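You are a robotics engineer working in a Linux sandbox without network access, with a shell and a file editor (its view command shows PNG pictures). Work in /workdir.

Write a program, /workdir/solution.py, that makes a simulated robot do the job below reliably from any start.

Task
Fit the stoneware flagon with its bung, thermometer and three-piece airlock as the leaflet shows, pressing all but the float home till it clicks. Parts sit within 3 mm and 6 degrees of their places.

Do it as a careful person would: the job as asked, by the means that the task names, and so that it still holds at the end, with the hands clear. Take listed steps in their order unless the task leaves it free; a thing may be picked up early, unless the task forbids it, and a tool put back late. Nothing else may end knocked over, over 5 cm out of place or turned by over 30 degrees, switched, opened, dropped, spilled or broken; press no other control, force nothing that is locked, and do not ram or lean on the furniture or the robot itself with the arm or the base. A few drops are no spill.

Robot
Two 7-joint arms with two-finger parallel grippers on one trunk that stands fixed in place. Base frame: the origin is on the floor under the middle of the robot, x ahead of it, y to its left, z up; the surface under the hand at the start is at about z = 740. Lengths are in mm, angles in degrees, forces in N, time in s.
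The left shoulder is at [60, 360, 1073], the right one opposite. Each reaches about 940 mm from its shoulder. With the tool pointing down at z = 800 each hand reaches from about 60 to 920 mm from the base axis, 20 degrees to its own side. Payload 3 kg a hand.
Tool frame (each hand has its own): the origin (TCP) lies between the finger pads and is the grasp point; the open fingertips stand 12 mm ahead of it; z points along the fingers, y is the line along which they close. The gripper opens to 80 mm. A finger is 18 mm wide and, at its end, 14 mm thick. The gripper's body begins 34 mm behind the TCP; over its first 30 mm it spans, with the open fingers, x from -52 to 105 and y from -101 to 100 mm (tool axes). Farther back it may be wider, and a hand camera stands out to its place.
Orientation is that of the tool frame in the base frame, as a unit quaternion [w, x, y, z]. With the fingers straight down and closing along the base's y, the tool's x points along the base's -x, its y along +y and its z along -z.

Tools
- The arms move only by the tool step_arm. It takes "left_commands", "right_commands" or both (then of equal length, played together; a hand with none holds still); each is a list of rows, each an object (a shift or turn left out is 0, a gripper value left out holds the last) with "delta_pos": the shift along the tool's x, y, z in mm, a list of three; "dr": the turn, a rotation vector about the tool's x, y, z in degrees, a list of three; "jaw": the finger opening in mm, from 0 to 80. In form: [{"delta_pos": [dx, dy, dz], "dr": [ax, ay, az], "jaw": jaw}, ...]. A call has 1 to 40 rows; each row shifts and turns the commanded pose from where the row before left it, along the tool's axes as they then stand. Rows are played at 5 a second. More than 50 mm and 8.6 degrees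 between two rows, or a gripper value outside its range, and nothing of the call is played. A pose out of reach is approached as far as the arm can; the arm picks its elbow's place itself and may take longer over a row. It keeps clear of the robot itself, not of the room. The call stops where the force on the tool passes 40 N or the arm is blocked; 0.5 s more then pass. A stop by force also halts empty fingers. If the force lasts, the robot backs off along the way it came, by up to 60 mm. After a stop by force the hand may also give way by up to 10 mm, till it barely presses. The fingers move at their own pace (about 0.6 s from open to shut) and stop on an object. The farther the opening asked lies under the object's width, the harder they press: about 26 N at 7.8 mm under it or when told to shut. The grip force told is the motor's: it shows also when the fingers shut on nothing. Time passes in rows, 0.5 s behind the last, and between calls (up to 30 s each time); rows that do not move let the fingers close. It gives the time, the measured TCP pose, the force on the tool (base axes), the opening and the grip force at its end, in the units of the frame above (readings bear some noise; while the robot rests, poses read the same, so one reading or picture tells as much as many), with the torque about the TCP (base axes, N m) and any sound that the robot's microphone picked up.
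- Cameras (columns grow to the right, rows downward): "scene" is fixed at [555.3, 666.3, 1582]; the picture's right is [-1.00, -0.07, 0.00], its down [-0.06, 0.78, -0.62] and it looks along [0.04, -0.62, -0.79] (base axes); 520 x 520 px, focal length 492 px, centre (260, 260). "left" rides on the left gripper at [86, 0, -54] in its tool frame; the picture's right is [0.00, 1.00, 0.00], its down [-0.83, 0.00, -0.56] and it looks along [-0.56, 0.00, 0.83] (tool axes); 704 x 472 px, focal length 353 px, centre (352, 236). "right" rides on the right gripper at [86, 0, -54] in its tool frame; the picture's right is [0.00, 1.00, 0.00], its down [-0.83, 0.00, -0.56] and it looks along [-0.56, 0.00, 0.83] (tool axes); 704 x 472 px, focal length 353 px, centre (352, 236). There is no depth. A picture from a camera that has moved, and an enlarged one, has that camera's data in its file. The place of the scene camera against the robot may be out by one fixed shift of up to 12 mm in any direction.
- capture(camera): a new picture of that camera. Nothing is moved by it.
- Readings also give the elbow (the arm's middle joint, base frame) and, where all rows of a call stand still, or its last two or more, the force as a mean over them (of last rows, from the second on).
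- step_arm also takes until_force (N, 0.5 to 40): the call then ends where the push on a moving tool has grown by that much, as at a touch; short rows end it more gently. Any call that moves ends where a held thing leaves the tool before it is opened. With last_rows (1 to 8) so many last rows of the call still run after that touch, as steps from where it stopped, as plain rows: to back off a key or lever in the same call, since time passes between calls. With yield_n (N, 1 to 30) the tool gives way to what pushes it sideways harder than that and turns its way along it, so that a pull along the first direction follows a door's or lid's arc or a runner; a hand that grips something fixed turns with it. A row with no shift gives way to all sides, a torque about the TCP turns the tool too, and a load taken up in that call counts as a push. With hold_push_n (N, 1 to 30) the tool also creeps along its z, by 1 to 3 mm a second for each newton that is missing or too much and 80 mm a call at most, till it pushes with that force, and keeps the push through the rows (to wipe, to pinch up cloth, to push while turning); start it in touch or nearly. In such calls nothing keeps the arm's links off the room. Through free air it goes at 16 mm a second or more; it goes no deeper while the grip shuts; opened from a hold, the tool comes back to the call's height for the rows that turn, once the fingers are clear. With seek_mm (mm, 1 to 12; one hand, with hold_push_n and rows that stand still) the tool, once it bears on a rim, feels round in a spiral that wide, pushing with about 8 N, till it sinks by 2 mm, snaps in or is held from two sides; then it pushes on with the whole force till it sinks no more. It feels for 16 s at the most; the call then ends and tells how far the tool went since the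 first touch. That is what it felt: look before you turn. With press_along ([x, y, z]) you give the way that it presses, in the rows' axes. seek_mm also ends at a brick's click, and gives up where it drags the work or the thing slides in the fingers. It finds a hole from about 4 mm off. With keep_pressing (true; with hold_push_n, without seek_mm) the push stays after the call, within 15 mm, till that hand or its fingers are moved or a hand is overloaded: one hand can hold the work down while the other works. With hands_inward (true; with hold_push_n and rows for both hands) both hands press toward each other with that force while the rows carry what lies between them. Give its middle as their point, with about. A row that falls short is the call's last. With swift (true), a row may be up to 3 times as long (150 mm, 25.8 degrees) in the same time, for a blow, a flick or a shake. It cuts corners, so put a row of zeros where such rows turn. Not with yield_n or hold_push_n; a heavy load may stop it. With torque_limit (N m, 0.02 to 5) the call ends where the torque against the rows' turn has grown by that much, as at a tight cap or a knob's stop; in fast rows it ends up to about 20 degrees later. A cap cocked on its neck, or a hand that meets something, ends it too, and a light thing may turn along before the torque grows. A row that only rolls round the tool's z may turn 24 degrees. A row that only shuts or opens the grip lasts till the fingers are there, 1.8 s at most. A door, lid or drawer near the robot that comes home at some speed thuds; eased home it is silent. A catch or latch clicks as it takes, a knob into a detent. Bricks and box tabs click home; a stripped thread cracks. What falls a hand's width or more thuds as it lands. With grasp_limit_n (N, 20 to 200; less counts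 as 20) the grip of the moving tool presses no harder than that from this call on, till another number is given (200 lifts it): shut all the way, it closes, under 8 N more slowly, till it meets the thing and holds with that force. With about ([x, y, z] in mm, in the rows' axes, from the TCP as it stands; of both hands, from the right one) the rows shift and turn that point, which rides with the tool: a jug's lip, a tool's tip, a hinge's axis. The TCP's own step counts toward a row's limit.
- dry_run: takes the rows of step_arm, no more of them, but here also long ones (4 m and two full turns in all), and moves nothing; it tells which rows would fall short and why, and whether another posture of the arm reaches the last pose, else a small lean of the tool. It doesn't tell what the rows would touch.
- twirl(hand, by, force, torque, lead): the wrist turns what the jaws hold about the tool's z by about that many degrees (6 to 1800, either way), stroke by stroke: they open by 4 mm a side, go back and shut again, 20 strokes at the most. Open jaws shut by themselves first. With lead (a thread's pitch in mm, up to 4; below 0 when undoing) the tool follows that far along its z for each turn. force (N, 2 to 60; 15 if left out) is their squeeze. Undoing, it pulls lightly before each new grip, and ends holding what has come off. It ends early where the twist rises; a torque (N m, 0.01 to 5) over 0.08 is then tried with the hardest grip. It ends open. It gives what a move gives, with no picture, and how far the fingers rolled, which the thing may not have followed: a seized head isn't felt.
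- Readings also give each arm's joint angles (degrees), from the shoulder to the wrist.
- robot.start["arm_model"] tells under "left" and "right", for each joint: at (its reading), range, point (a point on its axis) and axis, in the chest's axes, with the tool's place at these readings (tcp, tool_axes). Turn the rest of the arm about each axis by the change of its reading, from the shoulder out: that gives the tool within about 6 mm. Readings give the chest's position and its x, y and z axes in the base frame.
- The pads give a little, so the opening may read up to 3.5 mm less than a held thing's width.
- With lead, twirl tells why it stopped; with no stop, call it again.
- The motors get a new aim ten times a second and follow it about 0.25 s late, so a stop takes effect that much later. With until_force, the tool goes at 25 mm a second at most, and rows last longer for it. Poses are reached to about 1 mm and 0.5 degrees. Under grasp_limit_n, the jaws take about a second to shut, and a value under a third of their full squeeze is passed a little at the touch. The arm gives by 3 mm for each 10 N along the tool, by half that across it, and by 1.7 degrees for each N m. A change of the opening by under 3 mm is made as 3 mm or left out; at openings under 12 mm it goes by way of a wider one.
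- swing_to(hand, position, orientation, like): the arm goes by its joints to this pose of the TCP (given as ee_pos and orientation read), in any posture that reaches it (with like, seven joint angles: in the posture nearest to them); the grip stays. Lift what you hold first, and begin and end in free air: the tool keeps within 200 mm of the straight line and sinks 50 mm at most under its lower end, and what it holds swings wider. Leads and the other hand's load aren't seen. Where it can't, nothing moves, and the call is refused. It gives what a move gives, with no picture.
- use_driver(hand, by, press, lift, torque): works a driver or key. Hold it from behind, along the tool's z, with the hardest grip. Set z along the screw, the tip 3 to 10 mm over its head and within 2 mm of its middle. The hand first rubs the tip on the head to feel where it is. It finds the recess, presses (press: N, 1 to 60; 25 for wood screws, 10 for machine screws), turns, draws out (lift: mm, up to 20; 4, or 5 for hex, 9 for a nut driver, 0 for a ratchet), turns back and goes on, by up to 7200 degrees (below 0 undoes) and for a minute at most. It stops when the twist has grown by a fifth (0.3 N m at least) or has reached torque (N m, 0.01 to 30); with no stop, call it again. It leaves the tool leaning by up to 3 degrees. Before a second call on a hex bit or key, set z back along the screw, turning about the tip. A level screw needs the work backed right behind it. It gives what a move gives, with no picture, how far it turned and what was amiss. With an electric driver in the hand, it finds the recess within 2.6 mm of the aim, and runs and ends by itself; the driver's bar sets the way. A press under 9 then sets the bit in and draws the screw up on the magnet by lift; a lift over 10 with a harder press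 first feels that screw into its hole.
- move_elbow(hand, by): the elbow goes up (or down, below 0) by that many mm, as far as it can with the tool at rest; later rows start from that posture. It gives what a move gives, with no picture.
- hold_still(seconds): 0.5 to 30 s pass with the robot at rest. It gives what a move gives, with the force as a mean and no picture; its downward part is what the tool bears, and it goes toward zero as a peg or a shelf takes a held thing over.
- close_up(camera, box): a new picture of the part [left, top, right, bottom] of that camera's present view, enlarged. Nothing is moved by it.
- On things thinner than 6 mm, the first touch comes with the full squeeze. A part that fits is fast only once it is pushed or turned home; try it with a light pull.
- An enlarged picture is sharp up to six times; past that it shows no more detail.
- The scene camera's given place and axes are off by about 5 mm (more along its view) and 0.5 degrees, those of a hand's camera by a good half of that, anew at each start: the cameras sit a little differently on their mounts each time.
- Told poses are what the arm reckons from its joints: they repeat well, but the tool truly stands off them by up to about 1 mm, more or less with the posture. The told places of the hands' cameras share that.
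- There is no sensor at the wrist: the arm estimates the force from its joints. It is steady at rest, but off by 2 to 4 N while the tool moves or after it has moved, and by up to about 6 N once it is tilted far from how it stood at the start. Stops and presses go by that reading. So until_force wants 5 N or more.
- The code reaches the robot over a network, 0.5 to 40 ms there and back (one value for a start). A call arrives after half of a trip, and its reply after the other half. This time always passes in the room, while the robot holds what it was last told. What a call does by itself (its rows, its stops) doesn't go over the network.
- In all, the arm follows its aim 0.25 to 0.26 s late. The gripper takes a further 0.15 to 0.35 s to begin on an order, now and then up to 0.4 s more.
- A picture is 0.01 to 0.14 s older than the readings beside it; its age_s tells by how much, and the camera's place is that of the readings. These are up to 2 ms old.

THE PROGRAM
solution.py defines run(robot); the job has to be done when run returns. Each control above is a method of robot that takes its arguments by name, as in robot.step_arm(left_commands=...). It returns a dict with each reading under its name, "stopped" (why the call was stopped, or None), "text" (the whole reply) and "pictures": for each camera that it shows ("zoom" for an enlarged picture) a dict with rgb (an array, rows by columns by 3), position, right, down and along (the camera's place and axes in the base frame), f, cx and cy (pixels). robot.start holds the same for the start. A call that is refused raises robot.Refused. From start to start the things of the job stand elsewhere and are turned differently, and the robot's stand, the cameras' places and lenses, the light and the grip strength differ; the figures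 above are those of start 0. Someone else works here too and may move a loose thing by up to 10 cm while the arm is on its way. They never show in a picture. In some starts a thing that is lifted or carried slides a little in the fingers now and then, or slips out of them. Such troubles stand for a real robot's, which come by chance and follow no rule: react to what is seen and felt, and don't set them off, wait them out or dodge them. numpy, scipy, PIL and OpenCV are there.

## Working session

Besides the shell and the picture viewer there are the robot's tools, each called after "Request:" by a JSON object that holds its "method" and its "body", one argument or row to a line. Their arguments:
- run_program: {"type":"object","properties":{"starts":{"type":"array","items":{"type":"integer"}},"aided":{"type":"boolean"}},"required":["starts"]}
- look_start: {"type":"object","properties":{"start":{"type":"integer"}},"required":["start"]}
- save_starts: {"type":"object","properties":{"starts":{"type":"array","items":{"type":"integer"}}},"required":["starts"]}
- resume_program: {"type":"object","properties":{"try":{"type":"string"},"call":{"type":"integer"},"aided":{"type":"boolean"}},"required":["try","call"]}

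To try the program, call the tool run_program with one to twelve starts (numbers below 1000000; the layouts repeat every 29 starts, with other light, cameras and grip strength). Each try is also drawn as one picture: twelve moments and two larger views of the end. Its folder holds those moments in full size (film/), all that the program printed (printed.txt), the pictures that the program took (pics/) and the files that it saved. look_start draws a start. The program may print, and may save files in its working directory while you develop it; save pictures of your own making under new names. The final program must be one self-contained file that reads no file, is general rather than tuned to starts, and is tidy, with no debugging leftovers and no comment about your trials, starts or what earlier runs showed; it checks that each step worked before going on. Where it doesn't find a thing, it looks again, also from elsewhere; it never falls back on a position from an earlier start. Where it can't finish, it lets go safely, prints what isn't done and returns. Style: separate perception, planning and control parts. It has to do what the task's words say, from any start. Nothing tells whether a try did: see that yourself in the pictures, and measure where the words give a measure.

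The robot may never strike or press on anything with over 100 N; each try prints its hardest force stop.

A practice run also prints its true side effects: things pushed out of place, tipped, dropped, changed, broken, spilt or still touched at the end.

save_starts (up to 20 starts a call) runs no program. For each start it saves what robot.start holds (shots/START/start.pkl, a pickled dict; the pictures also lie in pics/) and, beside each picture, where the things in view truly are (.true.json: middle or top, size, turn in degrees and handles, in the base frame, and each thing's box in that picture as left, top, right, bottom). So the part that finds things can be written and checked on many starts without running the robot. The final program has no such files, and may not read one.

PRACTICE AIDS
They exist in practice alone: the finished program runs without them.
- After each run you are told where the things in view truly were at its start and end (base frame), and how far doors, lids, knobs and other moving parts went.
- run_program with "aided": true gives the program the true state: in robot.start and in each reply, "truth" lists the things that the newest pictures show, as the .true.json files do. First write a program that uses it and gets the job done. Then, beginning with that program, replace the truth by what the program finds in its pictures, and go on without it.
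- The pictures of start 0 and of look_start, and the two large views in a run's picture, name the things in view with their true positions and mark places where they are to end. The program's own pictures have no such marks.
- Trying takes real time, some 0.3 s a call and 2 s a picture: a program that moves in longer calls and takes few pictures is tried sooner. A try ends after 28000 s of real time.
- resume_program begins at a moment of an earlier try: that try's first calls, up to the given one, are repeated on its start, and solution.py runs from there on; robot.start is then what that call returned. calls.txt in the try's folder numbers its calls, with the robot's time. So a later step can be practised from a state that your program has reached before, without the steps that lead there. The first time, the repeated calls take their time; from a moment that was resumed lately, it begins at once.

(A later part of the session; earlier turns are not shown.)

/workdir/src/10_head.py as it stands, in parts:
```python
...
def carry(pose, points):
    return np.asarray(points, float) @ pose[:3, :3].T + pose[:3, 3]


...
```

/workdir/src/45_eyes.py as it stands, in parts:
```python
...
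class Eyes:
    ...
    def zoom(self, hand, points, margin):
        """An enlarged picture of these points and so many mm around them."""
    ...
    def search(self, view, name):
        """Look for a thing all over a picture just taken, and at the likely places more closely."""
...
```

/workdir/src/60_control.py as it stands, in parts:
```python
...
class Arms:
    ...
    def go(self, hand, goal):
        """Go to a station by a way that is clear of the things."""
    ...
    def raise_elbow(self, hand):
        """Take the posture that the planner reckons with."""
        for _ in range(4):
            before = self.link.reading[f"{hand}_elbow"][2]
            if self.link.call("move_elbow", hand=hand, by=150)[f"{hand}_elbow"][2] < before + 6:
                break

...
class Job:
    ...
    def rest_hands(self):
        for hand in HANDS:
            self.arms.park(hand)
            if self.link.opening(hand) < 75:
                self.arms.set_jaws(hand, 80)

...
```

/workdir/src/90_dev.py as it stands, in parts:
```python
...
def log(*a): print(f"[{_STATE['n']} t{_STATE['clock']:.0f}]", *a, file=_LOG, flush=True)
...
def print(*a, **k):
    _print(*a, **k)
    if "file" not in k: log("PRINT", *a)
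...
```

```bash
cd /workdir && cat src/90_dev.py mk.sh sm.py lg.sh st.sh ed.py dev.py; ls runs | tail -30
```

```text
# ---- development harness (not part of the final program)
import pickle, time, traceback
_LOG = open("log.txt", "w")
_NAMES = {'stoneware flagon': 'flagon', 'airlock float': 'float', 'two-hole bung': 'bung', 'thermometer': 'thermometer',
          'airlock cup': 'cup', 'airlock cap': 'cap', 'oak block': 'block', 'leaflet': 'leaflet'}
_TRUTH, _STATE = {}, {"n": 0, "clock": 0, "pic": 0}
np.set_printoptions(precision=1, suppress=True, linewidth=200)
def log(*a): print(f"[{_STATE['n']} t{_STATE['clock']:.0f}]", *a, file=_LOG, flush=True)
_print = print
def print(*a, **k):
    _print(*a, **k)
    if "file" not in k: log("PRINT", *a)
_call = Link.call
def _logged_call(self, control, **arguments):
    _STATE["n"] += 1
    try: reply = _call(self, control, **arguments)
    except self.robot.Refused as e:
        log("REFUSED", control, e); raise
    _STATE["clock"] = self.reading["clock"]
    if control in ("capture", "close_up"):
        _TRUTH.clear()
        for t in reply.get("truth") or []: _TRUTH[_NAMES.get(t["name"])] = t
    if control == "dry_run": log("  dry", len(next(iter(arguments.values()))), reply["text"][:230].replace("\n", " "))
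    if control == "step_arm":
        hand = "left" if "left_commands" in arguments else "right"
        extra = [l[:250] for l in reply["text"].splitlines() if not l.startswith(("left", "right", "chest", "clock", "stops so far"))]
        log("  step", hand[0], len(arguments[hand + "_commands"]), np.array(reply[hand + "_ee_pos"]), "F", self.force(hand), "w", self.opening(hand),
            "J", np.round(reply[hand + "_joint angles"]).astype(int), "el", np.round(reply[hand + "_elbow"]).astype(int), extra or "")
    return reply
Link.call = _logged_call
def _error(name, pose):
    t = _TRUTH.get(name)
    if not t: return ""
    tilt = angle(pose[:3, 2], Z)
    return f"ERR {middle(name, pose) - t['centre']} tilt {tilt:.1f}/{t['tilt']}"
def _picture(view, name, pose, tag, others, shape):
    im = np.clip(view.rgb[:, :, ::-1], 0, 255).astype("u1").copy()
    e = seen_edges(view, shape, pose, 4 / view.pixels_per_mm(middle(name, pose)), list(others) + view.screens)
    for u, v in view.project(e.points):
        if abs(u) < 5000 and abs(v) < 5000: cv2.circle(im, (int(u * 16), int(v * 16)), 10, (0, 255, 255), -1, cv2.LINE_AA, 4)
    cv2.putText(im, f"{_STATE['n']} {tag}", (4, 18), 0, 0.6, (255, 255, 0), 2)
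    cv2.imwrite(f"o{_STATE['n']:04d}_{name}.jpg", im)
_FITS = []
_fit_shape = fit_shape
def fit_shape(view, shape, guess, doubt, others=(), *a, **k):
    out = _fit_shape(view, shape, guess, doubt, others, *a, **k)
    _FITS.append((out[1], view, ([n for n in SHAPES if SHAPES[n] is shape] + ['flagon'])[0], out[0], others, guess, shape, out))
    return out
def _wrap_eyes(method):
    plain = getattr(Eyes, method)
    def wrapped(self, *a):
        _FITS.clear()
        out = plain(self, *a)
        if _FITS:
            share, view, name, pose, others, guess, shape, fit = max(_FITS, key=(lambda f: f[0]) if method == 'search' else (lambda f: support(f[7])))
            extra = ""
            if method == "measure_hold":
                hold = self.scene.grips[a[0]][1]; pose = self.link.tool(a[0]) @ hold
                extra = f"pad {into(hold, Z * PAD_Z)} tip {hold[:3, 3]} tilt {upright_tilt(hold):.1f} roll {np.degrees(hold[1, 2]):.1f}"
            if method == "find_at_seat": extra = f"off seat {middle(name, pose) - middle(name, self.scene.seat(name))}"
            if isinstance(shape, Stack): extra = f"holes {bearing(pose[:3, 0]):.1f} true {_TRUTH.get('bung', {}).get('yaw')} " + _error("bung", pose @ make_pose(Z * 102))
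            log(method, name, out is not None and out is not False, "shares", [round(f[0], 2) for f in _FITS], "n", fit.count, middle(name, pose), _error(name, pose), extra)
            _picture(view, name, pose, f"{method} {share:.2f}", others, shape)
            if method != "search":
                rgb = (view.rgb / self.gains[view.hand]).round().astype("u1")
                pickle.dump(dict(method=method, name=name, png=cv2.imencode(".png", rgb)[1], f=view.focal, centre=view.centre, pose=view.pose, gains=self.gains[view.hand],
                                 tool=self.link.tool(view.hand), opening=self.link.opening(view.hand), poses=dict(self.scene.poses), grips=dict(self.scene.grips),
                                 fitted=list(self.scene.fitted), guess=_FITS[0][5], fit=pose, truth=dict(_TRUTH)), open(f"v{_STATE['n']:04d}.pkl", "wb"))
        elif method != "search": log(method, a[:1], out)
        return out
    setattr(Eyes, method, wrapped)
for _m in ("confirm", "search", "measure_hold", "find_at_seat", "calibrate"): _wrap_eyes(_m)
def _wrap_planner(method):
    plain = getattr(Planner, method)
    def wrapped(self, *a):
        t0 = time.time(); out = plain(self, *a)
        log("PLAN", method, a, out if not isinstance(out, Option) else (round(out.cost, 1), out.hand, out.station, "theta", out.push if out.hold is None else round(upright_tilt(out.hold)), "short", out.short), f"{time.time() - t0:.1f}s")
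        return out
    setattr(Planner, method, wrapped)
for _m in ("pick_to_fit", "pick_to_move", "place_held", "set_down_held", "tamp", "sweep", "hole_line_for_cup"): _wrap_planner(_m)
_sunk = Job.sunk
def _logged_sunk(self, hand):
    out = _sunk(self, hand)
    if _STATE.get("sunk") != _STATE["n"]: log("SUNK", round(out, 1))
    _STATE["sunk"] = _STATE["n"]
    return out
Job.sunk = _logged_sunk
_forget = Scene.forget
def _logged_forget(self, name):
    log("forget", name); _forget(self, name)
Scene.forget = _logged_forget
_is_gone = Scene.is_gone
def _logged_gone(self, view, name):
    out = _is_gone(self, view, name)
    if out:
        log("GONE", name, _error(name, self.poses[name])); _picture(view, name, self.poses[name], "gone", [], SHAPES[name])
    return out
Scene.is_gone = _logged_gone
import os
_attempt = Job.attempt
def _saved_attempt(self, name):
    state = dict(scene=self.scene.__dict__, eyes={k: v for k, v in self.eyes.__dict__.items() if k not in ("link", "scene")},
                 reading={k: v for k, v in self.link.reading.items() if k != "pictures"}, clicks=self.link.clicks, n=_STATE["n"], calibrated=self.calibrated)
    pickle.dump(state, open(f"state{_STATE['n']:04d}_{name}.pkl", "wb"))
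    log("ATTEMPT", name)
    return _attempt(self, name)
Job.attempt = _saved_attempt
_run = run
def run(robot):
    if not os.path.exists("/workdir/resume.pkl"):
        return _run(robot)
    state = pickle.load(open("/workdir/resume.pkl", "rb"))
    job = Job.__new__(Job)
    job.link, job.scene, job.eyes = Link(robot), Scene(), Eyes.__new__(Eyes)
    job.link.reading = {**state["reading"], **robot.start}; job.link.clicks = state["clicks"]
    job.scene.__dict__.update(state["scene"]); job.eyes.__dict__.update(state["eyes"], link=job.link, scene=job.scene)
    job.planner = Planner(job.link, job.scene); job.arms = Arms(job.link, job.scene, job.planner); job.calibrated = state["calibrated"]
    _STATE["n"] = state["n"]
    if os.path.exists("/workdir/script.py"):
        return exec(open("/workdir/script.py").read(), {**globals(), "job": job})
    print(list(itertools.takewhile(job.fit, [name for name in PARTS if name not in job.scene.fitted])))
    job.finish()
#!/bin/bash
cd /workdir
if [ "$1" = final ]; then cat src/[1-8]*.py > solution.py; else cat src/*.py > solution.py; fi
python3 -m py_compile solution.py && wc -l solution.py
import re,sys,glob
import numpy as np
for pat in sys.argv[1:]:
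  for d in sorted(glob.glob('/workdir/runs/'+pat),key=lambda d:(d.split('_start')[0],int(d.split('_start')[1]))):
    L=open(d+'/log.txt').read().splitlines(); out=[]; cur=None; lean=set()
    for l in L:
        n=l[1:].split()[0]; b=l.split('] ',1)[1] if '] ' in l else ''
        if b.startswith('ATTEMPT'): out.append(f'\n  {b.split()[1][:5]}@{n}'); last=None; holds=0
        elif b.startswith('PLAN') and 'hole_line' not in b:
            m=re.search(r"PLAN (\w+).*?\(np.float64\(([\d.]+)\), '(\w)\w+', array\(\[(.*?)\]\), 'theta', (.*), 'short', ([\d.]+)",b)
            if m:
                st=[float(x) for x in m[4].split(',')]; out.append(f"{m[1].replace('pick_to_','').replace('_held','')}:{m[3]} y{st[3]:.0f} t{st[4]:.0f} θ{m[5][:12]}"+(f" s{float(m[6]):.0f}" if float(m[6]) else ''))
            else: out.append(b.split()[1]+':NONE')
        elif b.startswith('measure_hold') and 'pad' in b:
            pad=np.array(re.search(r'pad \[(.*?)\]',b)[1].split(),float); t=float(re.search(r'\] tilt (\S+) roll',b)[1]); holds+=1
            sh=max(map(float,re.search(r'shares \[(.*?)\]',b)[1].split(',')))
            if last is not None and (np.abs(pad-last[0]).max()>2.5 or abs(t-last[1])>4): out.append(f'SLID@{n}({pad[0]-last[0][0]:.0f},{pad[2]-last[0][2]:.0f},{t-last[1]:.0f}°)')
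            if sh<0.6 or 'False' in b: out.append(f'hold{sh}@{n}')
            last=pad,t
        elif b.startswith('find_at_seat'):
            sh=max(map(float,re.search(r'shares \[(.*?)\]',b)[1].split(','))); out.append(f'h{holds} seat{sh}')
        elif b.startswith('PRINT'): out.append('«'+b[6:].split(': ',1)[-1]+'»')
        elif b.startswith('confirm') and 'False' in b: out.append(f'no-{b.split()[1]}@{n}')
        elif b.startswith('GONE'): out.append(f'GONE-{b.split()[1]}@{n}')
        elif b.startswith('REFUSED'): out.append(f'REFUSED@{n}')
        if 'heard' in b: out.append('+'+'/'.join(re.findall(r"heard: ([^']*)",b))[:20])
        if 'leant' in b or 'struck' in b: out.append(f'LEANT@{n}')
        m=re.search(r'ERR \[(.*?)\]',b)
        if m and ' True ' in b:
            e=np.array(m[1].split(),float)
            if np.abs(e).max()>(4 if b.startswith('search') else 2.2): out.append(f'ERR-{b.split()[0]}-{b.split()[1]}@{n}={np.abs(e).max():.0f}')
    print(d.split('/')[-1],' '.join(out))
#!/bin/bash
# lg.sh run from to [all]
f=/workdir/runs/$1/log.txt
awk -v a=$2 -v b=$3 '{n=substr($1,2)+0; if(n>=a&&n<=b)print}' $f | if [ "$4" = all ]; then cat; else grep -v "  step\|  dry"; fi | sed 's/np.float64//; s/array//; s/shares //' | cut -c1-${W:-210}
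#!/bin/bash
W=400 ./lg.sh $1 $2 $3 all | sed 's/ el \[[^]]*\]//; s/True \[[^]]*\]/ok/; s/  */ /g; s/the force on the tool changed by.*/FORCE/' | grep -v " dry\|SUNK" | cut -c1-${C:-170}
def edit(path, pairs):
    path='/workdir/src/'+path
    s=open(path).read()
    for a,b in pairs:
        assert s.count(a)==1,(path,a,s.count(a))
        s=s.replace(a,b)
    open(path,'w').write(s)
def between(path, start, end, new):
    path='/workdir/src/'+path
    s=open(path).read()
    assert s.count(start)==1,(start,s.count(start))
    i=s.index(start); j=len(s) if end is None else s.index(end,i+1)
    open(path,'w').write(s[:i]+new+s[j:])
import glob,pickle,json,time
def build(upto=99):
    return ''.join(open(f).read() for f in sorted(glob.glob('/workdir/src/*.py')) if int(f.split('/')[-1][:2])<=upto)
exec(compile(build(89),'built','exec'))
from mont import mont
np.set_printoptions(precision=2,suppress=True,linewidth=160)
def told(pic): return make_pose(pic['position'],np.stack([pic['right'],pic['down'],pic['along']],1))
def draw(view,items,spacing=0.7,others=()):
    im=np.clip(view.rgb[:,:,::-1],0,255).astype('u1').copy()
    for shape,pose in items:
        e=seen_edges(view,shape,pose,max(spacing,3/view.pixels_per_mm(carry(pose,shape.centre))),list(others)+view.screens)
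        for u,v in view.project(e.points):
            if abs(u)<5000 and abs(v)<5000: cv2.circle(im,(int(u*16),int(v*16)),10,(0,255,255),-1,cv2.LINE_AA,4)
    return im
NAMES={'stoneware flagon':'flagon','airlock float':'float','two-hole bung':'bung','thermometer':'thermometer','airlock cup':'cup','airlock cap':'cap','oak block':'block','leaflet':'leaflet'}
def true_pose(t):
    n=NAMES[t['name']]; sh=SHAPES[n]; c=np.array(t['centre'],float)
    R=turn(Z,t['yaw'])
    if t['tilt']>45: R=R@turn(X,-90)
    return make_pose(c-R@Z*t['size'][2]/2,R)
MOUNTS=pickle.load(open('/workdir/v/mounts.pkl','rb'))
def cview(s,h,pr,pic,G):
    T=make_pose(*pr); return View(pic,T@MOUNTS[s,h]@inverse(T)@told(pic),G)

def load_view(path):
    d=pickle.load(open(path,'rb'))
    rgb=cv2.imdecode(d['png'],1)
    v=View(dict(rgb=rgb,f=d['f'],cx=d['centre'][0]+.5,cy=d['centre'][1]+.5),d['pose'],d['gains'],finger_solids(d['tool'],d['opening']))
    return d,v
013_start2
013_start3
013_start4
013_start5
014_start3
015_start3
016_start3
017_start3
018_start3
019_start3
020_start0
020_start1
020_start2
020_start4
021_start0
022_start1
023_start0
023_start1
023_start2
023_start5
023_start6
023_start7
024_start10
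024_start11
024_start12
024_start13
024_start14
024_start15
024_start8
024_start9
```

```bash
cd /workdir && python3 sm.py '024_*' | cut -c1-330
```

```text
024_start8 ERR-search-flagon@13=4 ERR-search-bung@15=5 ERR-search-thermometer@17=8 ERR-search-cup@18=5 ERR-search-float@19=4 
  bung@29 fit:l y-120 t0 θ0 place:l y45 t0 θ0 +snap h4 seat1.0 
  therm@78 fit:r y60 t-28 θ-28 no-thermometer@85 place:r y60 t-27 θ-27 ERR-measure_hold-thermometer@110=3 +snap h4 seat0.77 
  cup@127 fit:r y104 t30 θ-60 place:r y75 t-60 θ-60 +snap h4 seat0.71 
  float@179 fit:r y0 t-15 θ-15 place:r y45 t-16 θ-16 s20 h4 seat0.94 
  cap@218 fit:r y60 t-15 θ-15 place:r y60 t-14 θ-14 +snap h4 seat0.98 «All parts are fitted.»
024_start9 
  bung@29 fit:l y-75 t-15 θ-15 place:l y-75 t-15 θ-15 +snap h4 seat0.91 
  therm@74 fit:r y30 t0 θ1 place:r y30 t1 θ1 +snap h4 seat0.79 
  cup@124 fit:l y-108 t45 θ-45 place:l y-75 t-45 θ-45 +snap h4 seat0.66 
  float@176 fit:l y-105 t-15 θ-15 place:l y-75 t-15 θ-15 s20 SLID@207(-6,8,-27°) hold0.49@207 ERR-measure_hold-float@207=23 «the float has swung in the fingers» 
  float@207 place:l y30 t-42 θ-42 s12 place:l y-30 t-17 θ-17 s20 SLID@230(-12,-5,-0°) ERR-measure_hold-float@230=27 h4 seat0.83 
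  cap@237 fit:l y-45 t-15 θ-15 place:l y-75 t-15 θ-15 +snap h4 seat0.97 «All parts are fitted.»
024_start10 ERR-search-thermometer@17=7 ERR-search-float@21=17 
  bung@33 fit:r y-30 t-15 θ-15 place:r y60 t-15 θ-15 GONE-float@53 +snap h4 seat0.98 
  therm@83 fit:r y0 t-15 θ-15 no-thermometer@92 place:r y-15 t-17 θ-17 +snap h4 seat0.84 
  cup@136 fit:r y-6 t0 θ90 place:r y-75 t90 θ90 +snap h4 seat0.66 
  float@188 pick_to_fit:NONE pick_to_move:NONE sweep:NONE «the float is out of reach» 
  float@192 pick_to_fit:NONE pick_to_move:NONE sweep:NONE «the float is out of reach» 
  float@192 pick_to_fit:NONE pick_to_move:NONE sweep:NONE «the float is out of reach» 
  float@192 pick_to_fit:NONE pick_to_move:NONE sweep:NONE «the float is out of reach» 
  float@192 pick_to_fit:NONE pick_to_move:NONE sweep:NONE «the float is out of reach» 
  float@192 pick_to_fit:NONE pick_to_move:NONE sweep:NONE «the float is out of reach» 
  float@192 pick_to_fit:NONE pick_to_move:NONE sweep:NONE «the float is out of reach» 
  float@192 pick_to_fit:NONE pick_to_move:NONE sweep:NONE «the float is out of reach» «float, cap»
024_start11 
  bung@30 fit:r y60 t-15 θ-15 place:r y-15 t-15 θ-15 +snap h4 seat0.95 
  therm@80 fit:r y30 t0 θ1 place:r y30 t0 θ0 +snap h4 seat0.78 
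  cup@128 fit:l y-168 t45 θ-44 place:l y-75 t-45 θ-45 +snap h4 seat0.71 
  float@180 fit:l y-60 t-15 θ-15 place:l y-60 t-16 θ-16 s20 SLID@211(16,-8,-1°) ERR-measure_hold-float@211=29 h4 seat0.84 ERR-find_at_seat-float@218=13 
  cap@218 fit:r y90 t0 θ0 place:r y105 t0 θ0 +snap h4 seat0.94 «All parts are fitted.»
024_start12 
  bung@33 fit:l y-45 t0 θ0 no-bung@44 «the bung is not between the fingers» 
  bung@44 fit:l y-45 t0 θ0 place:l y-15 t-0 θ0 +snap h4 seat0.98 
  therm@98 fit:r y60 t-15 θ-14 «the thermometer slipped out of the fingers» 
  therm@112 ERR-search-thermometer@118=5 fit:r y105 t-15 θ-21 «the thermometer slipped out of the fingers» 
  therm@134 fit:r y-45 t-28 θ-23 place:r y-15 t-26 θ-26 SLID@172(-3,0,-9°) hold0.57@172 +snap h4 seat0.64 
  cup@189 fit:r y198 t0 θ90 place:r y-90 t90 θ90 +snap h4 seat0.75 
  float@243 fit:l y-75 t0 θ0 place:l y-75 t1 θ1 s20 h4 seat0.91 ERR-find_at_seat-float@284=3 
  float@284 fit:r y90 t-15 θ-24 no-float@292 ERR-search-float@293=389 ERR-confirm-float@294=390 «the float has moved» 
  float@294 pick_to_fit:NONE pick_to_move:NONE sweep:NONE «the float is out of reach» 
  float@296 pick_to_fit:NONE pick_to_move:NONE sweep:NONE «the float is out of reach» 
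  float@296 pick_to_fit:NONE pick_to_move:NONE sweep:NONE «the float is out of reach» 
  float@296 pick_to_fit:NONE pick_to_move:NONE sweep:NONE «the float is out of reach» 
  float@296 pick_to_fit:NONE pick_to_move:NONE sweep:NONE «the float is out of reach» 
  float@296 pick_to_fit:NONE pick_to_move:NONE sweep:NONE «the float is out of reach» «float, cap»
024_start13 
  bung@32 fit:l y-150 t-15 θ-15 «the left hand did not arrive (stopped in row 5 (left hand): the force on the tool changed by as much as was asked; the commanded pose now lies on the row's line, as far along as the tool got)» 
  bung@41 fit:l y-105 t15 θ15 GONE-bung@48 «the bung has moved» 
  bung@50 fit:l y-150 t-15 θ-15 place:l y15 t-15 θ-15 +snap h4 seat0.95 
  therm@99 fit:r y60 t-15 θ-14 place:r y60 t-14 θ-14 ERR-measure_hold-thermometer@129=2 +snap h4 seat0.75 
  cup@148 fit:r y40 t-15 θ75 place:r y-90 t75 θ75 +snap h4 seat0.7 
  float@202 fit:r y90 t-15 θ-15 place:r y75 t-15 θ-15 s20 «the right hand did not arrive (None)» 
  float@242 ERR-search-float@254=204 pick_to_fit:NONE pick_to_move:NONE sweep:NONE «the float is out of reach» 
  float@256 pick_to_fit:NONE pick_to_move:NONE sweep:NONE «the float is out of reach» 
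  float@256 pick_to_fit:NONE pick_to_move:NONE sweep:NONE «the float is out of reach» 
  float@256 pick_to_fit:NONE pick_to_move:NONE sweep:NONE «the float is out of reach» 
  float@256 pick_to_fit:NONE pick_to_move:NONE sweep:NONE «the float is out of reach» 
  float@256 pick_to_fit:NONE pick_to_move:NONE sweep:NONE «the float is out of reach» 
  float@256 pick_to_fit:NONE pick_to_move:NONE sweep:NONE «the float is out of reach» «float, cap»
024_start14 
  bung@30 fit:l y15 t0 θ0 place:l y-90 t-0 θ0 +snap h4 seat0.96 
  therm@79 fit:r y60 t-28 θ-26 place:r y60 t-27 θ-27 hold0.51@110 ERR-measure_hold-thermometer@110=3 +snap h4 seat0.66 
  cup@127 fit:r y82 t45 θ-45 place:r y75 t-45 θ-45 +snap h4 seat0.68 
  float@179 fit:l y-75 t-15 θ-15 place:l y-75 t-15 θ-15 s20 h4 seat0.96 
  cap@217 fit:l y-45 t0 θ0 place:l y-90 t0 θ0 +snap h4 seat0.96 «All parts are fitted.»
024_start15 
  bung@31 fit:l y-135 t-15 θ-15 no-bung@41 «the bung is not between the fingers» 
  bung@41 fit:l y-75 t15 θ15 place:l y75 t15 θ15 +snap h4 seat0.98 
  therm@92 fit:l y-60 t-28 θ-30 place:l y-60 t-32 θ-32 hold0.51@122 +snap h4 seat0.8 
  cup@141 fit:r y-55 t30 θ-61 place:r y0 t-60 θ-60 «the cup slipped out of the fingers» 
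  cup@158 fit:r y126 t-15 θ76 no-cup@176 «the cup is not between the fingers» 
  cup@176 fit:r y-54 t30 θ-61 place:r y0 t-60 θ-60 +thud «the cup slipped out of the fingers» 
  cup@200 fit:r y100 t30 θ-60 place:r y75 t-60 θ-60 +thud «the cup slipped out of the fingers» 
  cup@223 «not found: cup» 
  cup@304 «not found: cup» 
  cup@387 «not found: cup» 
  cup@473 «not found: cup» «cup, float, cap»
```

```bash
cd /workdir && ls runs/024_start13 | head -20; ls runs/024_start13/film; ls shots
```

```text
calls.txt
film
film.png
log.txt
o0012_leaflet.jpg
o0013_flagon.jpg
o0014_block.jpg
o0015_bung.jpg
o0016_cap.jpg
o0019_cup.jpg
o0020_float.jpg
o0031_thermometer.jpg
o0032_cup.jpg
o0039_bung.jpg
o0048_bung.jpg
o0049_bung.jpg
o0050_bung.jpg
o0058_bung.jpg
o0061_bung.jpg
o0065_bung.jpg
00_0s.png
01_19s.png
02_40s.png
03_70s.png
04_92s.png
05_111s.png
06_132s.png
07_156s.png
08_188s.png
09_240s.png
10_287s.png
11_331s.png
0
1
10
11
12
13
14
15
16
17
18
19
2
3
4
5
6
7
8
9
```

```bash
cd /workdir && W=260 ./lg.sh 024_start13 148 244 all | grep -v "dry\|SUNK" | sed 's/  */ /g; s/F \[[^]]*\]//' | cut -c1-170 | awk 'NR%1==0' | head -90
```

```text
[148 t182] find_at_seat thermometer True [0.75, 0.75, 0.47, 0.37, 0.31, 0.23, 0.22, 0.21] n 87 [685.7 80.6 863. ] ERR [ 0.7 0.6 -0. ] tilt 1.0/0 off seat [0.3 0.5 0.5]
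[148 t182] ATTEMPT cup
[149 t188] step r 23 [ 381.1 -471.2 1099.3]  w 79.6 J [ 6 -42 -22 150 -15 70 -5] el [ -93 -407 1358] 
[150 t188] PLAN pick_to_fit ('cup', ('left', 'right')) ((4.3), 'right', ([ 537.9, -300.2, 758.7, 39.9, -15. ]), 'theta', 75, 'short', 0.0) 0.4s
[151 t190] step r 10 [ 524.6 -311. 946.9]  w 79.6 J [ 40 -8 -36 151 10 24 -44] el [ 110 -381 1395] 
[152 t194] step r 4 [ 525.1 -311.5 887.5]  w 79.6 J [ 44 4 -35 149 37 17 -66] el [ 159 -331 1383] 
[154 t196] step r 3 [ 524.9 -311.5 887. ]  w 51.8 J [ 44 4 -35 149 37 17 -66] el [ 159 -331 1383] 
[156 t196] confirm cup True [0.74] n 334 [ 553.7 -287.4 756.2] ERR [0.7 0.6 0.2] tilt 89.8/90 
[157 t197] step r 2 [ 538.5 -299.4 886.7]  w 51.8 J [ 44 7 -34 147 38 18 -65] el [ 168 -320 1379] 
[158 t203] step r 6 [ 538.8 -301. 762.4]  w 51.8 J [ 32 30 -17 136 82 14 -103] el [ 263 -263 1309] 
[159 t203] confirm cup True [0.6] n 350 [ 554. -287.5 756.5] ERR [1. 0.5 0.5] tilt 89.9/90 
[160 t204] step r 1 [ 538.5 -299.9 759.4]  w 51.8 J [ 32 30 -17 135 83 14 -103] el [ 265 -262 1307] 
[161 t205] step r 3 [ 538.7 -300.2 759.5]  w 30.8 J [ 31 30 -17 135 83 14 -103] el [ 265 -263 1307] 
[162 t206] step r 3 [ 538.2 -299.8 790.2]  w 30.8 J [ 34 25 -20 139 74 14 -96] el [ 243 -271 1328] 
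[163 t206] measure_hold cup True [0.62, 0.2, 0.16, 0.15, 0.19, 0.18, 0.22] n 357 [ 553.3 -287.5 786.8] ERR [1.3 0.5 0.8] tilt 90.1/90 pad [-0.5 -0.3 57.6] tip [-55.5 -0.5
[164 t206] PLAN place_held ('right',) ((2.3), 'right', ([686.8, 47.7, 902.3, -90. , 75.1]), 'theta', 75, 'short', 0) 0.7s
[165 t210] step r 11 [ 537.8 -300.2 991.6]  w 30.8 J [ 41 -12 -36 146 4 31 -38] el [ 92 -395 1396] 
[166 t215] step r 22 [ 613.6 -127.7 992.7]  w 30.8 J [ 45 14 -23 113 7 54 85] el [ 191 -276 1360] 
[167 t218] step r 13 [ 612.6 -127.5 991.5]  w 30.8 J [ 19 25 -14 105 62 86 47] el [ 262 -312 1325] 
[168 t219] step r 6 [686.8 -97.2 992.6]  w 30.8 J [ 21 27 -12 103 76 67 57] el [ 267 -298 1318] 
[169 t223] step r 5 [686.7 -96.6 915.3]  w 30.8 J [ 21 35 -12 102 80 66 49] el [ 296 -286 1287] 
[172 t224] confirm flagon True [0.74] n 197 [685.4 63.7 799. ] ERR [-0.6 0.7 0. ] tilt 0.0/0 holes 91.3 true 91.0 ERR [-0.6 0.7 0. ] tilt 0.0/0
[173 t224] measure_hold cup True [0.66, 0.18, 0.19, 0.14, 0.23, 0.66, 0.17] n 357 [686.2 -98.6 895.1] ERR [ 0.2 -0.6 0.1] tilt 15.2/15 pad [-0.3 -0.3 57.8] tip [-55.7 -0.
[174 t226] step r 5 [685.5 -96.4 993.2]  w 30.8 J [ 22 27 -13 103 76 67 56] el [ 266 -297 1319] 
[175 t229] step r 8 [687. 48.5 993.3]  w 30.8 J [25 36 -4 94 94 65 52] el [ 290 -259 1281] 
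[176 t231] step r 3 [687.3 48.1 950.6]  w 30.8 J [24 40 -3 93 95 66 49] el [ 305 -255 1261] 
[178 t231] measure_hold cup True [0.65, 0.2, 0.18, 0.14, 0.23, 0.65, 0.65] n 357 [686.9 51.7 931. ] ERR [-0.1 0.7 -0. ] tilt 0.2/0 pad [-0.6 -0.4 57.7] tip [-55.6 -0.6 18
[179 t233] step r 2 [685.5 48.2 941.9]  w 30.8 J [24 41 -3 93 95 65 48] el [ 307 -254 1259] 
[180 t233] step r 1 [686.2 48.2 937.3]  w 30.8 J [24 41 -3 93 95 65 48] el [ 308 -253 1256] 
[181 t234] step r 1 [686. 48.6 934. ]  w 30.8 J [24 42 -3 93 95 65 48] el [ 310 -253 1254] 
[182 t236] step r 13 [685.7 48.2 919.9]  w 30.8 J [24 43 -3 92 96 65 46] el [ 314 -252 1247] ["stopped in row 8 (right hand): the force on the tool changed by as much as 
[183 t238] step r 7 [686.3 48.1 903.7]  w 30.8 J [24 45 -2 91 96 65 45] el [ 319 -250 1238] 
[184 t238] measure_hold cup True [0.67, 0.2, 0.24, 0.17, 0.19, 0.66, 0.2] n 353 [685.9 51.5 884.2] ERR [-0.1 0.5 0.2] tilt 0.4/1 pad [-0.6 -0.4 57.6] tip [-55.5 -0.6 18.3
[185 t240] step r 1 [686.2 48.1 903.7]  w 30.8 J [24 45 -2 91 96 65 45] el [ 320 -250 1238] 
[186 t240] step r 1 [686.2 48. 903.6]  w 30.8 J [24 45 -2 91 96 65 45] el [ 320 -250 1238] 
[187 t241] step r 1 [686.3 48. 903.6]  w 30.8 J [24 45 -2 91 96 65 45] el [ 320 -251 1238] 
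[188 t242] step r 1 [686.3 48. 903.6]  w 30.8 J [24 45 -2 91 96 65 45] el [ 320 -251 1238] 
[189 t242] step r 1 [686.4 48. 903.5]  w 30.8 J [24 45 -2 91 96 65 45] el [ 320 -251 1237] 
[190 t243] step r 1 [686.5 48. 903.4]  w 30.8 J [24 45 -2 91 96 66 45] el [ 320 -251 1237] 
[191 t244] step r 1 [686.5 48. 903.4]  w 30.8 J [24 45 -2 91 96 66 45] el [ 320 -251 1237] 
[192 t244] step r 1 [686.3 47.4 902.6]  w 30.8 J [23 45 -2 91 96 66 45] el [ 321 -251 1236] ['heard: snap']
[193 t246] step r 4 [686.3 47.5 902.7]  w 30.8 J [23 45 -2 91 96 66 45] el [ 321 -252 1237] 
[194 t248] step r 3 [686.2 47.4 902.7]  w 41.9 J [23 45 -2 91 96 66 45] el [ 321 -252 1237] 
[195 t249] step r 5 [685.7 49.2 942.1]  w 41.9 J [23 41 -2 93 95 65 48] el [ 308 -256 1258] 
[196 t250] step r 3 [685.5 50.4 979.4]  w 41.9 J [24 37 -2 94 93 64 52] el [ 296 -260 1276] 
[197 t252] step r 6 [687. -98.1 978.8]  w 41.9 J [ 21 28 -12 103 77 67 55] el [ 273 -297 1313] 
[198 t253] step r 2 [686.9 -95.9 960.9]  w 41.9 J [ 21 30 -11 103 77 66 54] el [ 279 -294 1306] 
[199 t256] step r 3 [685.5 -96.8 914.9]  w 41.9 J [ 20 35 -10 102 80 66 50] el [ 297 -291 1287] 
[201 t258] step r 3 [685.5 -96.7 915. ]  w 79.8 J [ 20 34 -10 102 80 66 50] el [ 297 -291 1287] 
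[202 t258] find_at_seat cup True [0.7, 0.7, 0.42, 0.35, 0.42, 0.41, 0.58] n 273 [686. 51.3 883. ] ERR [ 0. 0.3 -0. ] tilt 0.3/0 off seat [ 0.3 -0.4 0.1]
[202 t258] ATTEMPT float
[203 t259] step r 3 [686.2 -96.7 962.4]  w 79.8 J [ 20 30 -10 103 77 66 54] el [ 278 -297 1308] 
[204 t261] step r 6 [ 612.4 -127.7 962.9]  w 79.8 J [ 17 27 -11 105 62 83 44] el [ 272 -313 1317] 
[205 t264] step r 13 [ 612.6 -127.3 962.8]  w 79.8 J [ 45 17 -23 114 9 51 84] el [ 201 -266 1352] 
[206 t268] step r 16 [ 379.8 -470.6 1099.3]  w 79.8 J [ 26 -51 -38 149 -29 76 8] el [-102 -495 1323] 
[207 t268] PLAN pick_to_fit ('float', ('left', 'right')) ((1.6), 'right', ([618.1, -78.6, 776.9, 90. , -15. ]), 'theta', -15, 'short', 0.0) 1.7s
[208 t273] step r 19 [ 616.3 -113.3 948.2]  w 79.8 J [ 144 -32 -119 117 -21 43 -56] el [ 266 -422 1319] 
[209 t274] step r 2 [ 618.2 -114.9 950.9]  w 79.8 J [ 144 -32 -119 117 -20 42 -57] el [ 264 -421 1321] 
[210 t277] step r 4 [ 618.4 -115.2 890.3]  w 79.8 J [ 148 -38 -126 117 -26 37 -54] el [ 292 -423 1294] 
[213 t281] step r 3 [ 618.4 -115.4 889.9]  w 40.8 J [ 162 -29 -140 118 -7 34 -66] el [ 276 -375 1318] 
[215 t281] confirm float True [1.0] n 196 [618.8 -78.4 759. ] ERR [-0.2 0.6 -0. ] tilt 0.0/0 
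[216 t282] step r 3 [618.6 -78.5 890.1]  w 40.8 J [ 162 -34 -135 115 -16 35 -57] el [ 291 -376 1303] 
[217 t287] step r 5 [618.8 -79.1 779.9]  w 40.8 J [ 156 -56 -131 110 -48 33 -40] el [ 352 -425 1204] 
[218 t287] confirm float True [0.82] n 192 [618.9 -78.3 758.9] ERR [-0.1 0.7 -0.1] tilt 0.0/0 
[219 t288] step r 1 [618.9 -78.9 777.2]  w 40.8 J [ 155 -57 -130 110 -50 34 -40] el [ 354 -428 1199] 
[220 t289] step r 3 [618.6 -79.3 776.8]  w 19.9 J [ 155 -57 -130 110 -50 34 -39] el [ 353 -428 1199] 
[221 t290] step r 3 [618.6 -79.6 806.6]  w 19.9 J [ 152 -55 -127 111 -48 36 -39] el [ 344 -434 1215] 
[222 t290] measure_hold float True [1.0, 1.0, 1.0, 1.0, 1.0, 1.0, 1.0] n 138 [618.7 -78.1 788.3] ERR [-0.3 0.9 -0.7] tilt 0.3/0 pad [-0.2 -0.7 34.4] tip [ 8.4 -0.2 36.4] 
[224 t290] PLAN place_held ('right',) ((9.7), 'right', ([685.1, 50.3, 938.8, 75. , -15.3]), 'theta', -15, 'short', 20.5) 0.8s
[225 t293] step r 9 [618. -79.2 974.5]  w 19.9 J [ 140 -43 -108 112 -35 50 -44] el [ 288 -449 1289] 
[226 t296] step r 9 [ 684.5 47.1 1075.8]  w 19.9 J [164 -62 -98 76 -57 76 -18] el [ 356 -361 1212] 
[229 t296] confirm flagon True [0.73] n 375 [685.2 63.3 799. ] ERR [-0.8 0.3 -0. ] tilt 0.0/0 holes 91.5 true 91.0 ERR [-0.8 0.3 -0. ] tilt 0.0/0
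[230 t296] measure_hold float True [0.96, 0.96, 0.96, 0.96, 0.96, 0.95, 0.96] n 138 [ 685.2 48.5 1057.7] ERR [ 0.2 0.5 -0.3] tilt 1.1/1 pad [-0.1 -0.5 34.2] tip [ 7.9 -0.
[231 t298] step r 2 [ 684.6 48.2 1075.7]  w 19.9 J [164 -67 -92 74 -63 80 -16] el [ 364 -362 1193] 
[232 t300] step r 6 [684.7 49.7 978.4]  w 19.9 J [162 -73 -96 81 -69 72 -14] el [ 376 -375 1156] 
[233 t300] confirm flagon True [0.73] n 311 [685.1 63.3 799. ] ERR [-0.9 0.3 -0. ] tilt 0.0/0 holes 91.6 true 91.0 ERR [-0.8 0.2 -0. ] tilt 0.0/0
[234 t300] measure_hold float True [0.98, 0.64, 0.98, 0.62, 0.62, 0.98, 0.97] n 137 [685.3 50.9 960.7] ERR [ 0.3 0.9 -0.3] tilt 0.9/1 pad [-0.1 -0.8 33.8] tip [ 8. -0.4 3
[235 t301] step r 2 [684.7 49.8 971.8]  w 19.9 J [162 -74 -97 81 -69 72 -14] el [ 377 -376 1151] 
[236 t302] step r 2 [685.4 50.3 965.1]  w 19.9 J [162 -74 -97 81 -69 71 -14] el [ 377 -376 1149] 
[237 t303] step r 1 [685. 49.8 961.1]  w 19.9 J [162 -74 -97 81 -69 71 -14] el [ 378 -377 1147] 
[238 t305] step r 10 [685.3 49.5 938.3]  w 19.9 J [162 -76 -99 82 -70 69 -14] el [ 380 -378 1138] 
[239 t305] measure_hold float True [0.98, 0.37, 0.51, 0.31, 0.51, 0.56, 0.51] n 50 [686.1 52. 919.7] ERR [ 0.1 2. -1.3] tilt 0.6/0 pad [-0.2 -2. 34.7] tip [ 7.3 -0.4 37. 
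[240 t307] step r 3 [685.4 49.5 938.4]  w 30.9 J [162 -76 -99 82 -70 69 -14] el [ 379 -378 1138] 
[241 t309] step r 5 [685.1 49.4 977.9]  w 30.9 J [162 -73 -97 81 -68 72 -14] el [ 376 -375 1155] 
[242 t310] step r 5 [ 685.1 49.1 1063.4]  w 30.9 J [164 -68 -93 75 -64 79 -16] el [ 365 -363 1190] 
[242 t310] PRINT float: the right hand did not arrive (None)
[242 t310] ATTEMPT float
[243 t315] step r 22 [ 379.3 -470.5 1099.4]  w 30.9 J [ 58 -79 -52 145 -52 101 31] el [ -45 -649 1183] 
```

```bash
cd /workdir && python3 - <<'E'
import pickle,numpy as np
np.set_printoptions(precision=3,suppress=True,linewidth=160)
s=pickle.load(open('shots/0/start.pkl','rb'))
m=s['arm_model']
for h in m:
    print(h)
    for k,v in m[h].items(): print(' ',k,np.array(v).tolist())
E
cat t21.py | head -40
```

```text
left
  at [11.66, -20.88, 7.78, 133.5, 3.0, 67.25, 17.8]
  range [[-164.0, 164.0], [-99.0, 99.0], [-164.0, 164.0], [6.0, 174.0], [-164.0, 164.0], [-33.0, 179.0], [-209.0, 119.0]]
  point [[60.0, 360.0, 0.0], [60.0, 360.0, 0.0], [-50.3, 382.8, 295.2], [22.2, 356.4, 324.4], [388.5, 234.5, 251.8], [388.5, 234.5, 251.8], [472.2, 207.7, 144.7]]
  axis [[0.0, 0.0, -1.0], [0.202, 0.9794, 0.0], [0.3491, -0.072, -0.9343], [0.324, 0.9448, 0.0482], [-0.8781, 0.2813, 0.387], [0.3051, 0.9523, 0.0], [0.0002, -0.0001, 1.0]]
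  slides [False, False, False, False, False, False, False]
  tcp [472.2, 207.7, 44.7]
  tool_axes [[-1.0, -0.0006, 0.0002], [-0.0006, 1.0, 0.0001], [-0.0002, 0.0001, -1.0]]
right
  at [5.85, 3.42, 4.73, 107.07, -0.33, 69.52, 10.69]
  range [[-164.0, 164.0], [-99.0, 99.0], [-164.0, 164.0], [6.0, 174.0], [-164.0, 164.0], [-33.0, 179.0], [-209.0, 119.0]]
  point [[60.0, -360.0, 0.0], [60.0, -360.0, 0.0], [78.7, -358.1, 315.4], [159.7, -342.9, 310.5], [541.6, -271.3, 253.5], [541.6, -271.3, 253.5], [628.1, -255.0, 146.5]]
  axis [[0.0, 0.0, 1.0], [-0.102, 0.9948, 0.0], [0.0593, 0.0061, 0.9982], [-0.1836, 0.983, 0.0049], [0.9206, 0.1737, -0.3499], [-0.1855, 0.9826, -0.0004], [0.0001, -0.0004, -1.0]]
  slides [False, False, False, False, False, False, False]
  tcp [628.1, -255.1, 46.5]
  tool_axes [[-1.0, -0.0001, -0.0001], [-0.0001, 1.0, -0.0004], [0.0001, -0.0004, -1.0]]
from dev import *
import re
M=pickle.load(open('/workdir/shots/0/start.pkl','rb'))['arm_model']
def fk(hand,J):
    m=M[hand]; T=make_pose([0,0,1073]); pts=[];axs=[]
    for p,a,at,q in zip(m['point'],m['axis'],m['at'],J):
        pts.append(carry(T,p)); axs.append(T[:3,:3]@a)
        R=turn(np.array(a),q-at); T=T@make_pose(p-R@p,R)
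    return np.array(pts),np.array(axs),T@make_pose(m['tcp'],np.transpose(m['tool_axes']))
if __name__=='__main__':
    print(M['left']['axis'],M['left']['range'])
    P,A,T=fk('right',[42,58,-28,82,39,32,-17]); print(T[:3,3],P[4],A[4],A[5])
    W=P[4]; F=np.stack([-A[4],A[5],np.cross(-A[4],A[5])],1)
    rim=np.array([[642,-20,922]+16*heading(p) for p in range(0,360,45)]+[[627,5,919]])
    print((rim-W)@F)
    # overlay balls on a scene picture
    s=pickle.load(open('/workdir/shots/0/start.pkl','rb')); pic=s['pictures']['scene']
    v=View(pic,told(pic),1.0)
    ims=[]
    for f,hand,J in (('runs/020_start0/film/10_301s.png','right',[42,58,-28,82,39,32,-17]),('runs/020_start0/film/00_0s.png','left',M['left']['at'])):
        im=cv2.imread(f); k=im.shape[0]/520; im=cv2.resize(im,(1040,1040)); 
        P,A,T=fk(hand,J); W=P[4]; side=A[5]*(1 if hand=='right' else np.sign(A[5][1]))
        for back,out,r in ((0,0,56),(0,78,58),(80,88,45),(150,60,55),(220,0,62)):
            c=W-back*A[4]+out*side; u=v.project(c)*2
            cv2.circle(im,tuple(u.astype(int)),int(2*r*v.pixels_per_mm(c)),(0,255,255),1)
        ims.append(im[:560,200:1040])
    cv2.imwrite('v/a.png',np.hstack(ims))
```

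```bash
cd /workdir && python3 - <<'E'
import re,glob,numpy as np
for d in sorted(glob.glob('runs/02[34]_*')):
    out=[];mx={'l':np.zeros(7),'r':np.zeros(7)}
    for l in open(d+'/log.txt'):
        m=re.search(r'\[(\d+) t\d+\]   step (\w) \d+ \[(.*?)\].* J \[(.*?)\]',l)
        if not m: continue
        p=np.array(m[3].split(),float);J=np.array(m[4].split(),float)
        mx[m[2]]=np.maximum(mx[m[2]],abs(J))
        if abs(p[0]-380)<5 and abs(abs(p[1])-470)<5: out.append(f"{m[2]}{J[0]:.0f},{J[2]:.0f}")
    print(d[5:],' '.join(out),'| max J1,J3,J5 l',mx['l'][[0,2,4]],'r',mx['r'][[0,2,4]])
E
```

```text
023_start0 l-3,-14 r-7,-11 l-2,-15 r-7,-11 l13,-27 r2,-18 r15,-29 r3,-19 l12,-27 l6,-22 l7,-22 | max J1,J3,J5 l [40. 34. 20.] r [47. 32. 78.]
023_start1 l-6,-11 r-6,-11 l-6,-11 r-6,-12 l18,-31 l18,-31 r0,-17 l30,-40 l30,-40 r0,-16 l30,-40 r1,-17 r1,-17 l30,-40 r1,-17 r1,-17 l30,-40 r1,-17 r-19,0 | max J1,J3,J5 l [ 71.  51. 112.] r [42. 22. 15.]
023_start2 l-6,-11 r3,-19 l-6,-11 r3,-19 l2,-18 r9,-24 r17,-30 r-16,-2 l6,-22 l12,-26 r0,-16 | max J1,J3,J5 l [33. 26. 20.] r [88. 70. 92.]
023_start5 l-7,-11 r-6,-11 l-7,-11 r-6,-11 l2,-18 r-2,-14 r-17,-2 l2,-18 l5,-20 r-16,-2 | max J1,J3,J5 l [38. 20. 27.] r [29. 35. 93.]
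023_start6 l-9,-9 r6,-22 l-9,-9 r6,-21 l-11,-7 r27,-38 r27,-38 r33,-42 r8,-24 l-10,-8 r8,-24 r9,-24 l-11,-7 r9,-24 r0,-17 r0,-16 r-1,-16 | max J1,J3,J5 l [11. 16.  9.] r [99. 61. 44.]
023_start7 l-4,-13 r-5,-12 l-5,-12 r-5,-12 l-9,-9 r21,-33 r21,-34 r5,-20 r26,-37 l-14,-4 l-14,-5 | max J1,J3,J5 l [28. 13. 17.] r [50. 41. 78.]
024_start10 l-5,-12 r-8,-10 l-5,-12 r-8,-10 r-23,3 r-6,-11 r10,-25 | max J1,J3,J5 l [ 8. 12.  8.] r [28. 50. 74.]
024_start11 l-8,-10 r-6,-11 l-8,-10 r-6,-11 r12,-26 r2,-18 l-4,-13 l1,-17 r-2,-14 | max J1,J3,J5 l [60. 26. 79.] r [38. 26. 19.]
024_start12 l-7,-10 r-3,-14 l-7,-10 r-2,-14 l1,-17 l15,-28 r1,-17 l15,-29 l14,-28 r1,-17 r3,-19 l14,-28 r3,-19 r0,-17 r32,-41 l20,-33 r5,-21 r5,-21 | max J1,J3,J5 l [49. 33. 25.] r [ 74.  55. 115.]
024_start13 l0,-17 r-6,-12 l1,-18 r-6,-12 l1,-17 l0,-16 l0,-17 l27,-38 r6,-22 r26,-38 r58,-52 l27,-38 r58,-52 r58,-52 | max J1,J3,J5 l [79. 61. 47.] r [164. 140.  96.]
024_start14 l-6,-11 r-7,-10 l-6,-11 r-7,-10 l-10,-8 l-10,-8 r11,-26 r-2,-15 l-2,-15 l-2,-14 | max J1,J3,J5 l [26. 25. 26.] r [44. 26. 51.]
024_start15 l-7,-10 r3,-19 l-7,-10 r3,-19 l9,-24 l8,-23 l-4,-13 r2,-18 l-5,-12 r4,-20 r-13,-6 l-5,-12 r-13,-6 r-10,-8 l-5,-12 r-10,-7 r-11,-7 l-6,-12 r-10,-8 l-6,-12 r-10,-8 l-5,-12 r-9,-8 l-6,-11 r-11,-7 l-5,-12 r-11,-7 l-5,-12 r-11,-7 l-5,-12 r-10,-8 l-4,-13 r-10,-8 l-5,-12 r-10,-8 l-4,-13 r-10,-8 l-5,-12 r-11,-7 l-4,-13 r-11,-7 l-4,-13 r-11,-7 l-3,-14 r-10,-8 l-4,-13 r-10,-8 l-3,-14 l-3,-14 r-10,-8 l-4,-13 r-10,-8 l-3,-14 l-3,-14 r-10,-8 l-3,-14 r-10,-8 l-2,-15 r-10,-8 l-3,-14 r-9,-9 l-2,-15 r-9,-8 l-2,-15 r-9,-8 l-2,-15 l-1,-15 r-10,-8 | max J1,J3,J5 l [46. 24. 41.] r [37. 25. 42.]
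024_start8 l-6,-12 r-4,-13 l-6,-12 r-5,-12 l17,-31 r9,-23 r-2,-14 r-11,-7 r-11,-7 r-5,-12 | max J1,J3,J5 l [38. 31. 22.] r [42. 31. 74.]
024_start9 l-9,-8 r-6,-11 l-9,-9 r-6,-11 l1,-17 r-1,-16 r-1,-16 l-16,-2 l-1,-16 l-1,-16 l-1,-15 l-2,-15 | max J1,J3,J5 l [67. 42. 46.] r [24. 16. 11.]
```

```bash
cd /workdir && ./lg.sh 024_start10 10 60 | grep -i "float" | cut -c1-200; python3 - <<'E'
import cv2,numpy as np
a=cv2.imread('/workdir/runs/024_start10/film/11_'+[f for f in __import__('os').listdir('/workdir/runs/024_start10/film') if f.startswith('11_')][0][3:])
print(a.shape)
import glob
fs=sorted(glob.glob('/workdir/runs/024_start10/film/*.png')); print(fs)
ims=[cv2.imread(f) for f in (fs[0],fs[3],fs[5],fs[11])]
cv2.imwrite('/workdir/v/a.png',np.vstack([np.hstack(ims[:2]),np.hstack(ims[2:])]))
E
```

```text
[21 t12] search float True [0.79, 0.64, 0.25, 0.51, 0.52, 0.25] n 99 [ 821.  -143.1  750.4] ERR [ 17.  -10.1  -8.6] tilt 95.2/0 
[53 t62] GONE float ERR [ 17.  -10.1  -8.6] tilt 95.2/0
[53 t62] forget float
[56 t62] search float False [0.49, 0.44, 0.25, 0.31, 0.27, 0.3] n 196 [406.2 635.7 750.3] ERR [-397.8  768.7   -8.7] tilt 90.0/0 
(400, 640, 3)
['/workdir/runs/024_start10/film/00_0s.png', '/workdir/runs/024_start10/film/01_18s.png', '/workdir/runs/024_start10/film/02_35s.png', '/workdir/runs/024_start10/film/03_49s.png', '/workdir/runs/024_start10/film/04_68s.png', '/workdir/runs/024_start10/film/05_85s.png', '/workdir/runs/024_start10/film/06_105s.png', '/workdir/runs/024_start10/film/07_125s.png', '/workdir/runs/024_start10/film/08_148s.png', '/workdir/runs/024_start10/film/09_169s.png', '/workdir/runs/024_start10/film/10_203s.png', '/workdir/runs/024_start10/film/11_234s.png']
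```

View /workdir/v/a.png

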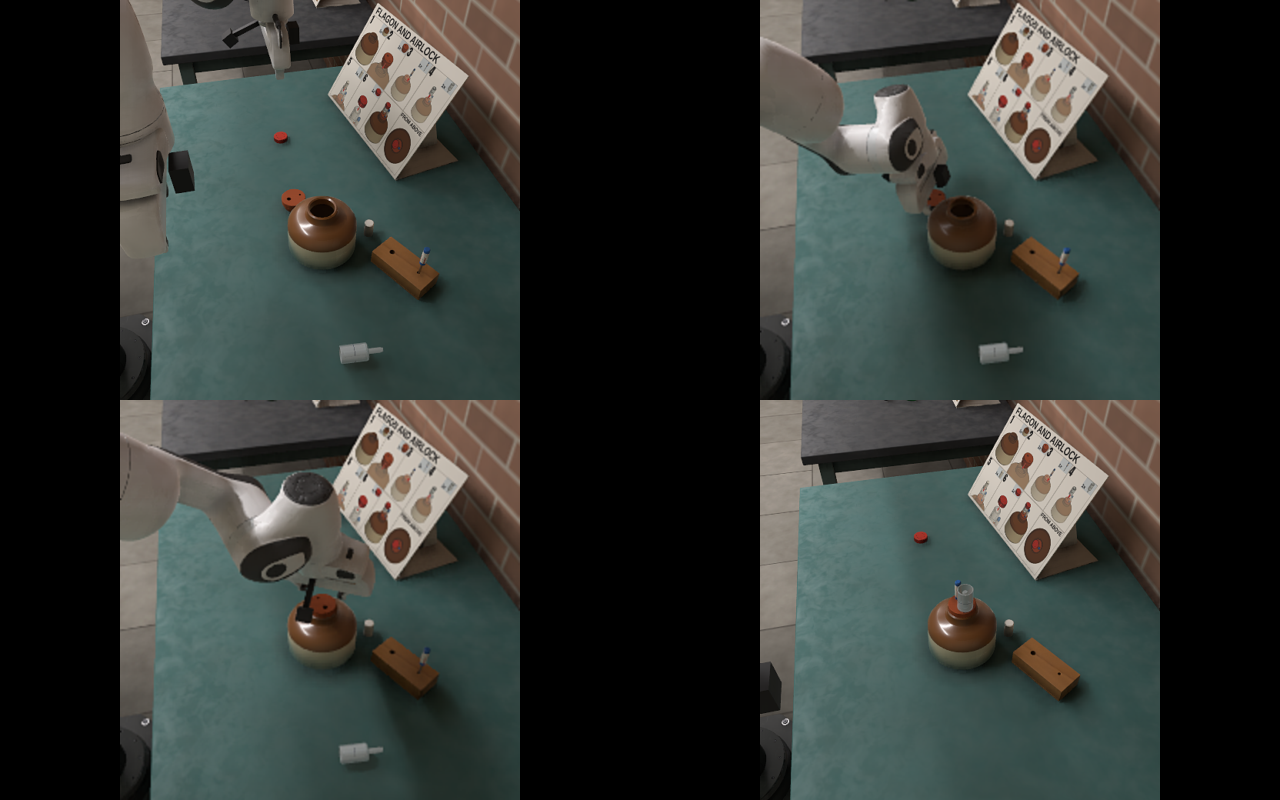

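```bash
cd /workdir && ls runs/024_start10/state* && cp runs/024_start10/state0033_bung.pkl resume.pkl && cat > script.py <<'E'
job.rest_hands()
job.arms.go("left", np.array([560, 420, 1090, -90, 45.]))
out=[]
for yaw in (0, 90, -90, -180):
    job.arms.go("right", np.array([620, -50, 1000, yaw, 0.]))
    job.arms.raise_elbow("right")
    tool=job.link.tool("right")
    v=job.eyes.zoom("left", carry(tool, np.array([[0,0,20.],[0,0,-280]])), 20)
    out.append(dict(rgb=v.rgb.clip(0,255).astype('u1'),pose=v.pose,f=v.focal,centre=v.centre,tool=tool,J=job.link.reading["right_joint angles"]))
pickle.dump(out,open("hand.pkl","wb"))
E
./mk.sh
```

```text
runs/024_start10/state0033_bung.pkl
runs/024_start10/state0083_thermometer.pkl
runs/024_start10/state0136_cup.pkl
runs/024_start10/state0188_float.pkl
runs/024_start10/state0192_float.pkl
1923 solution.py
```

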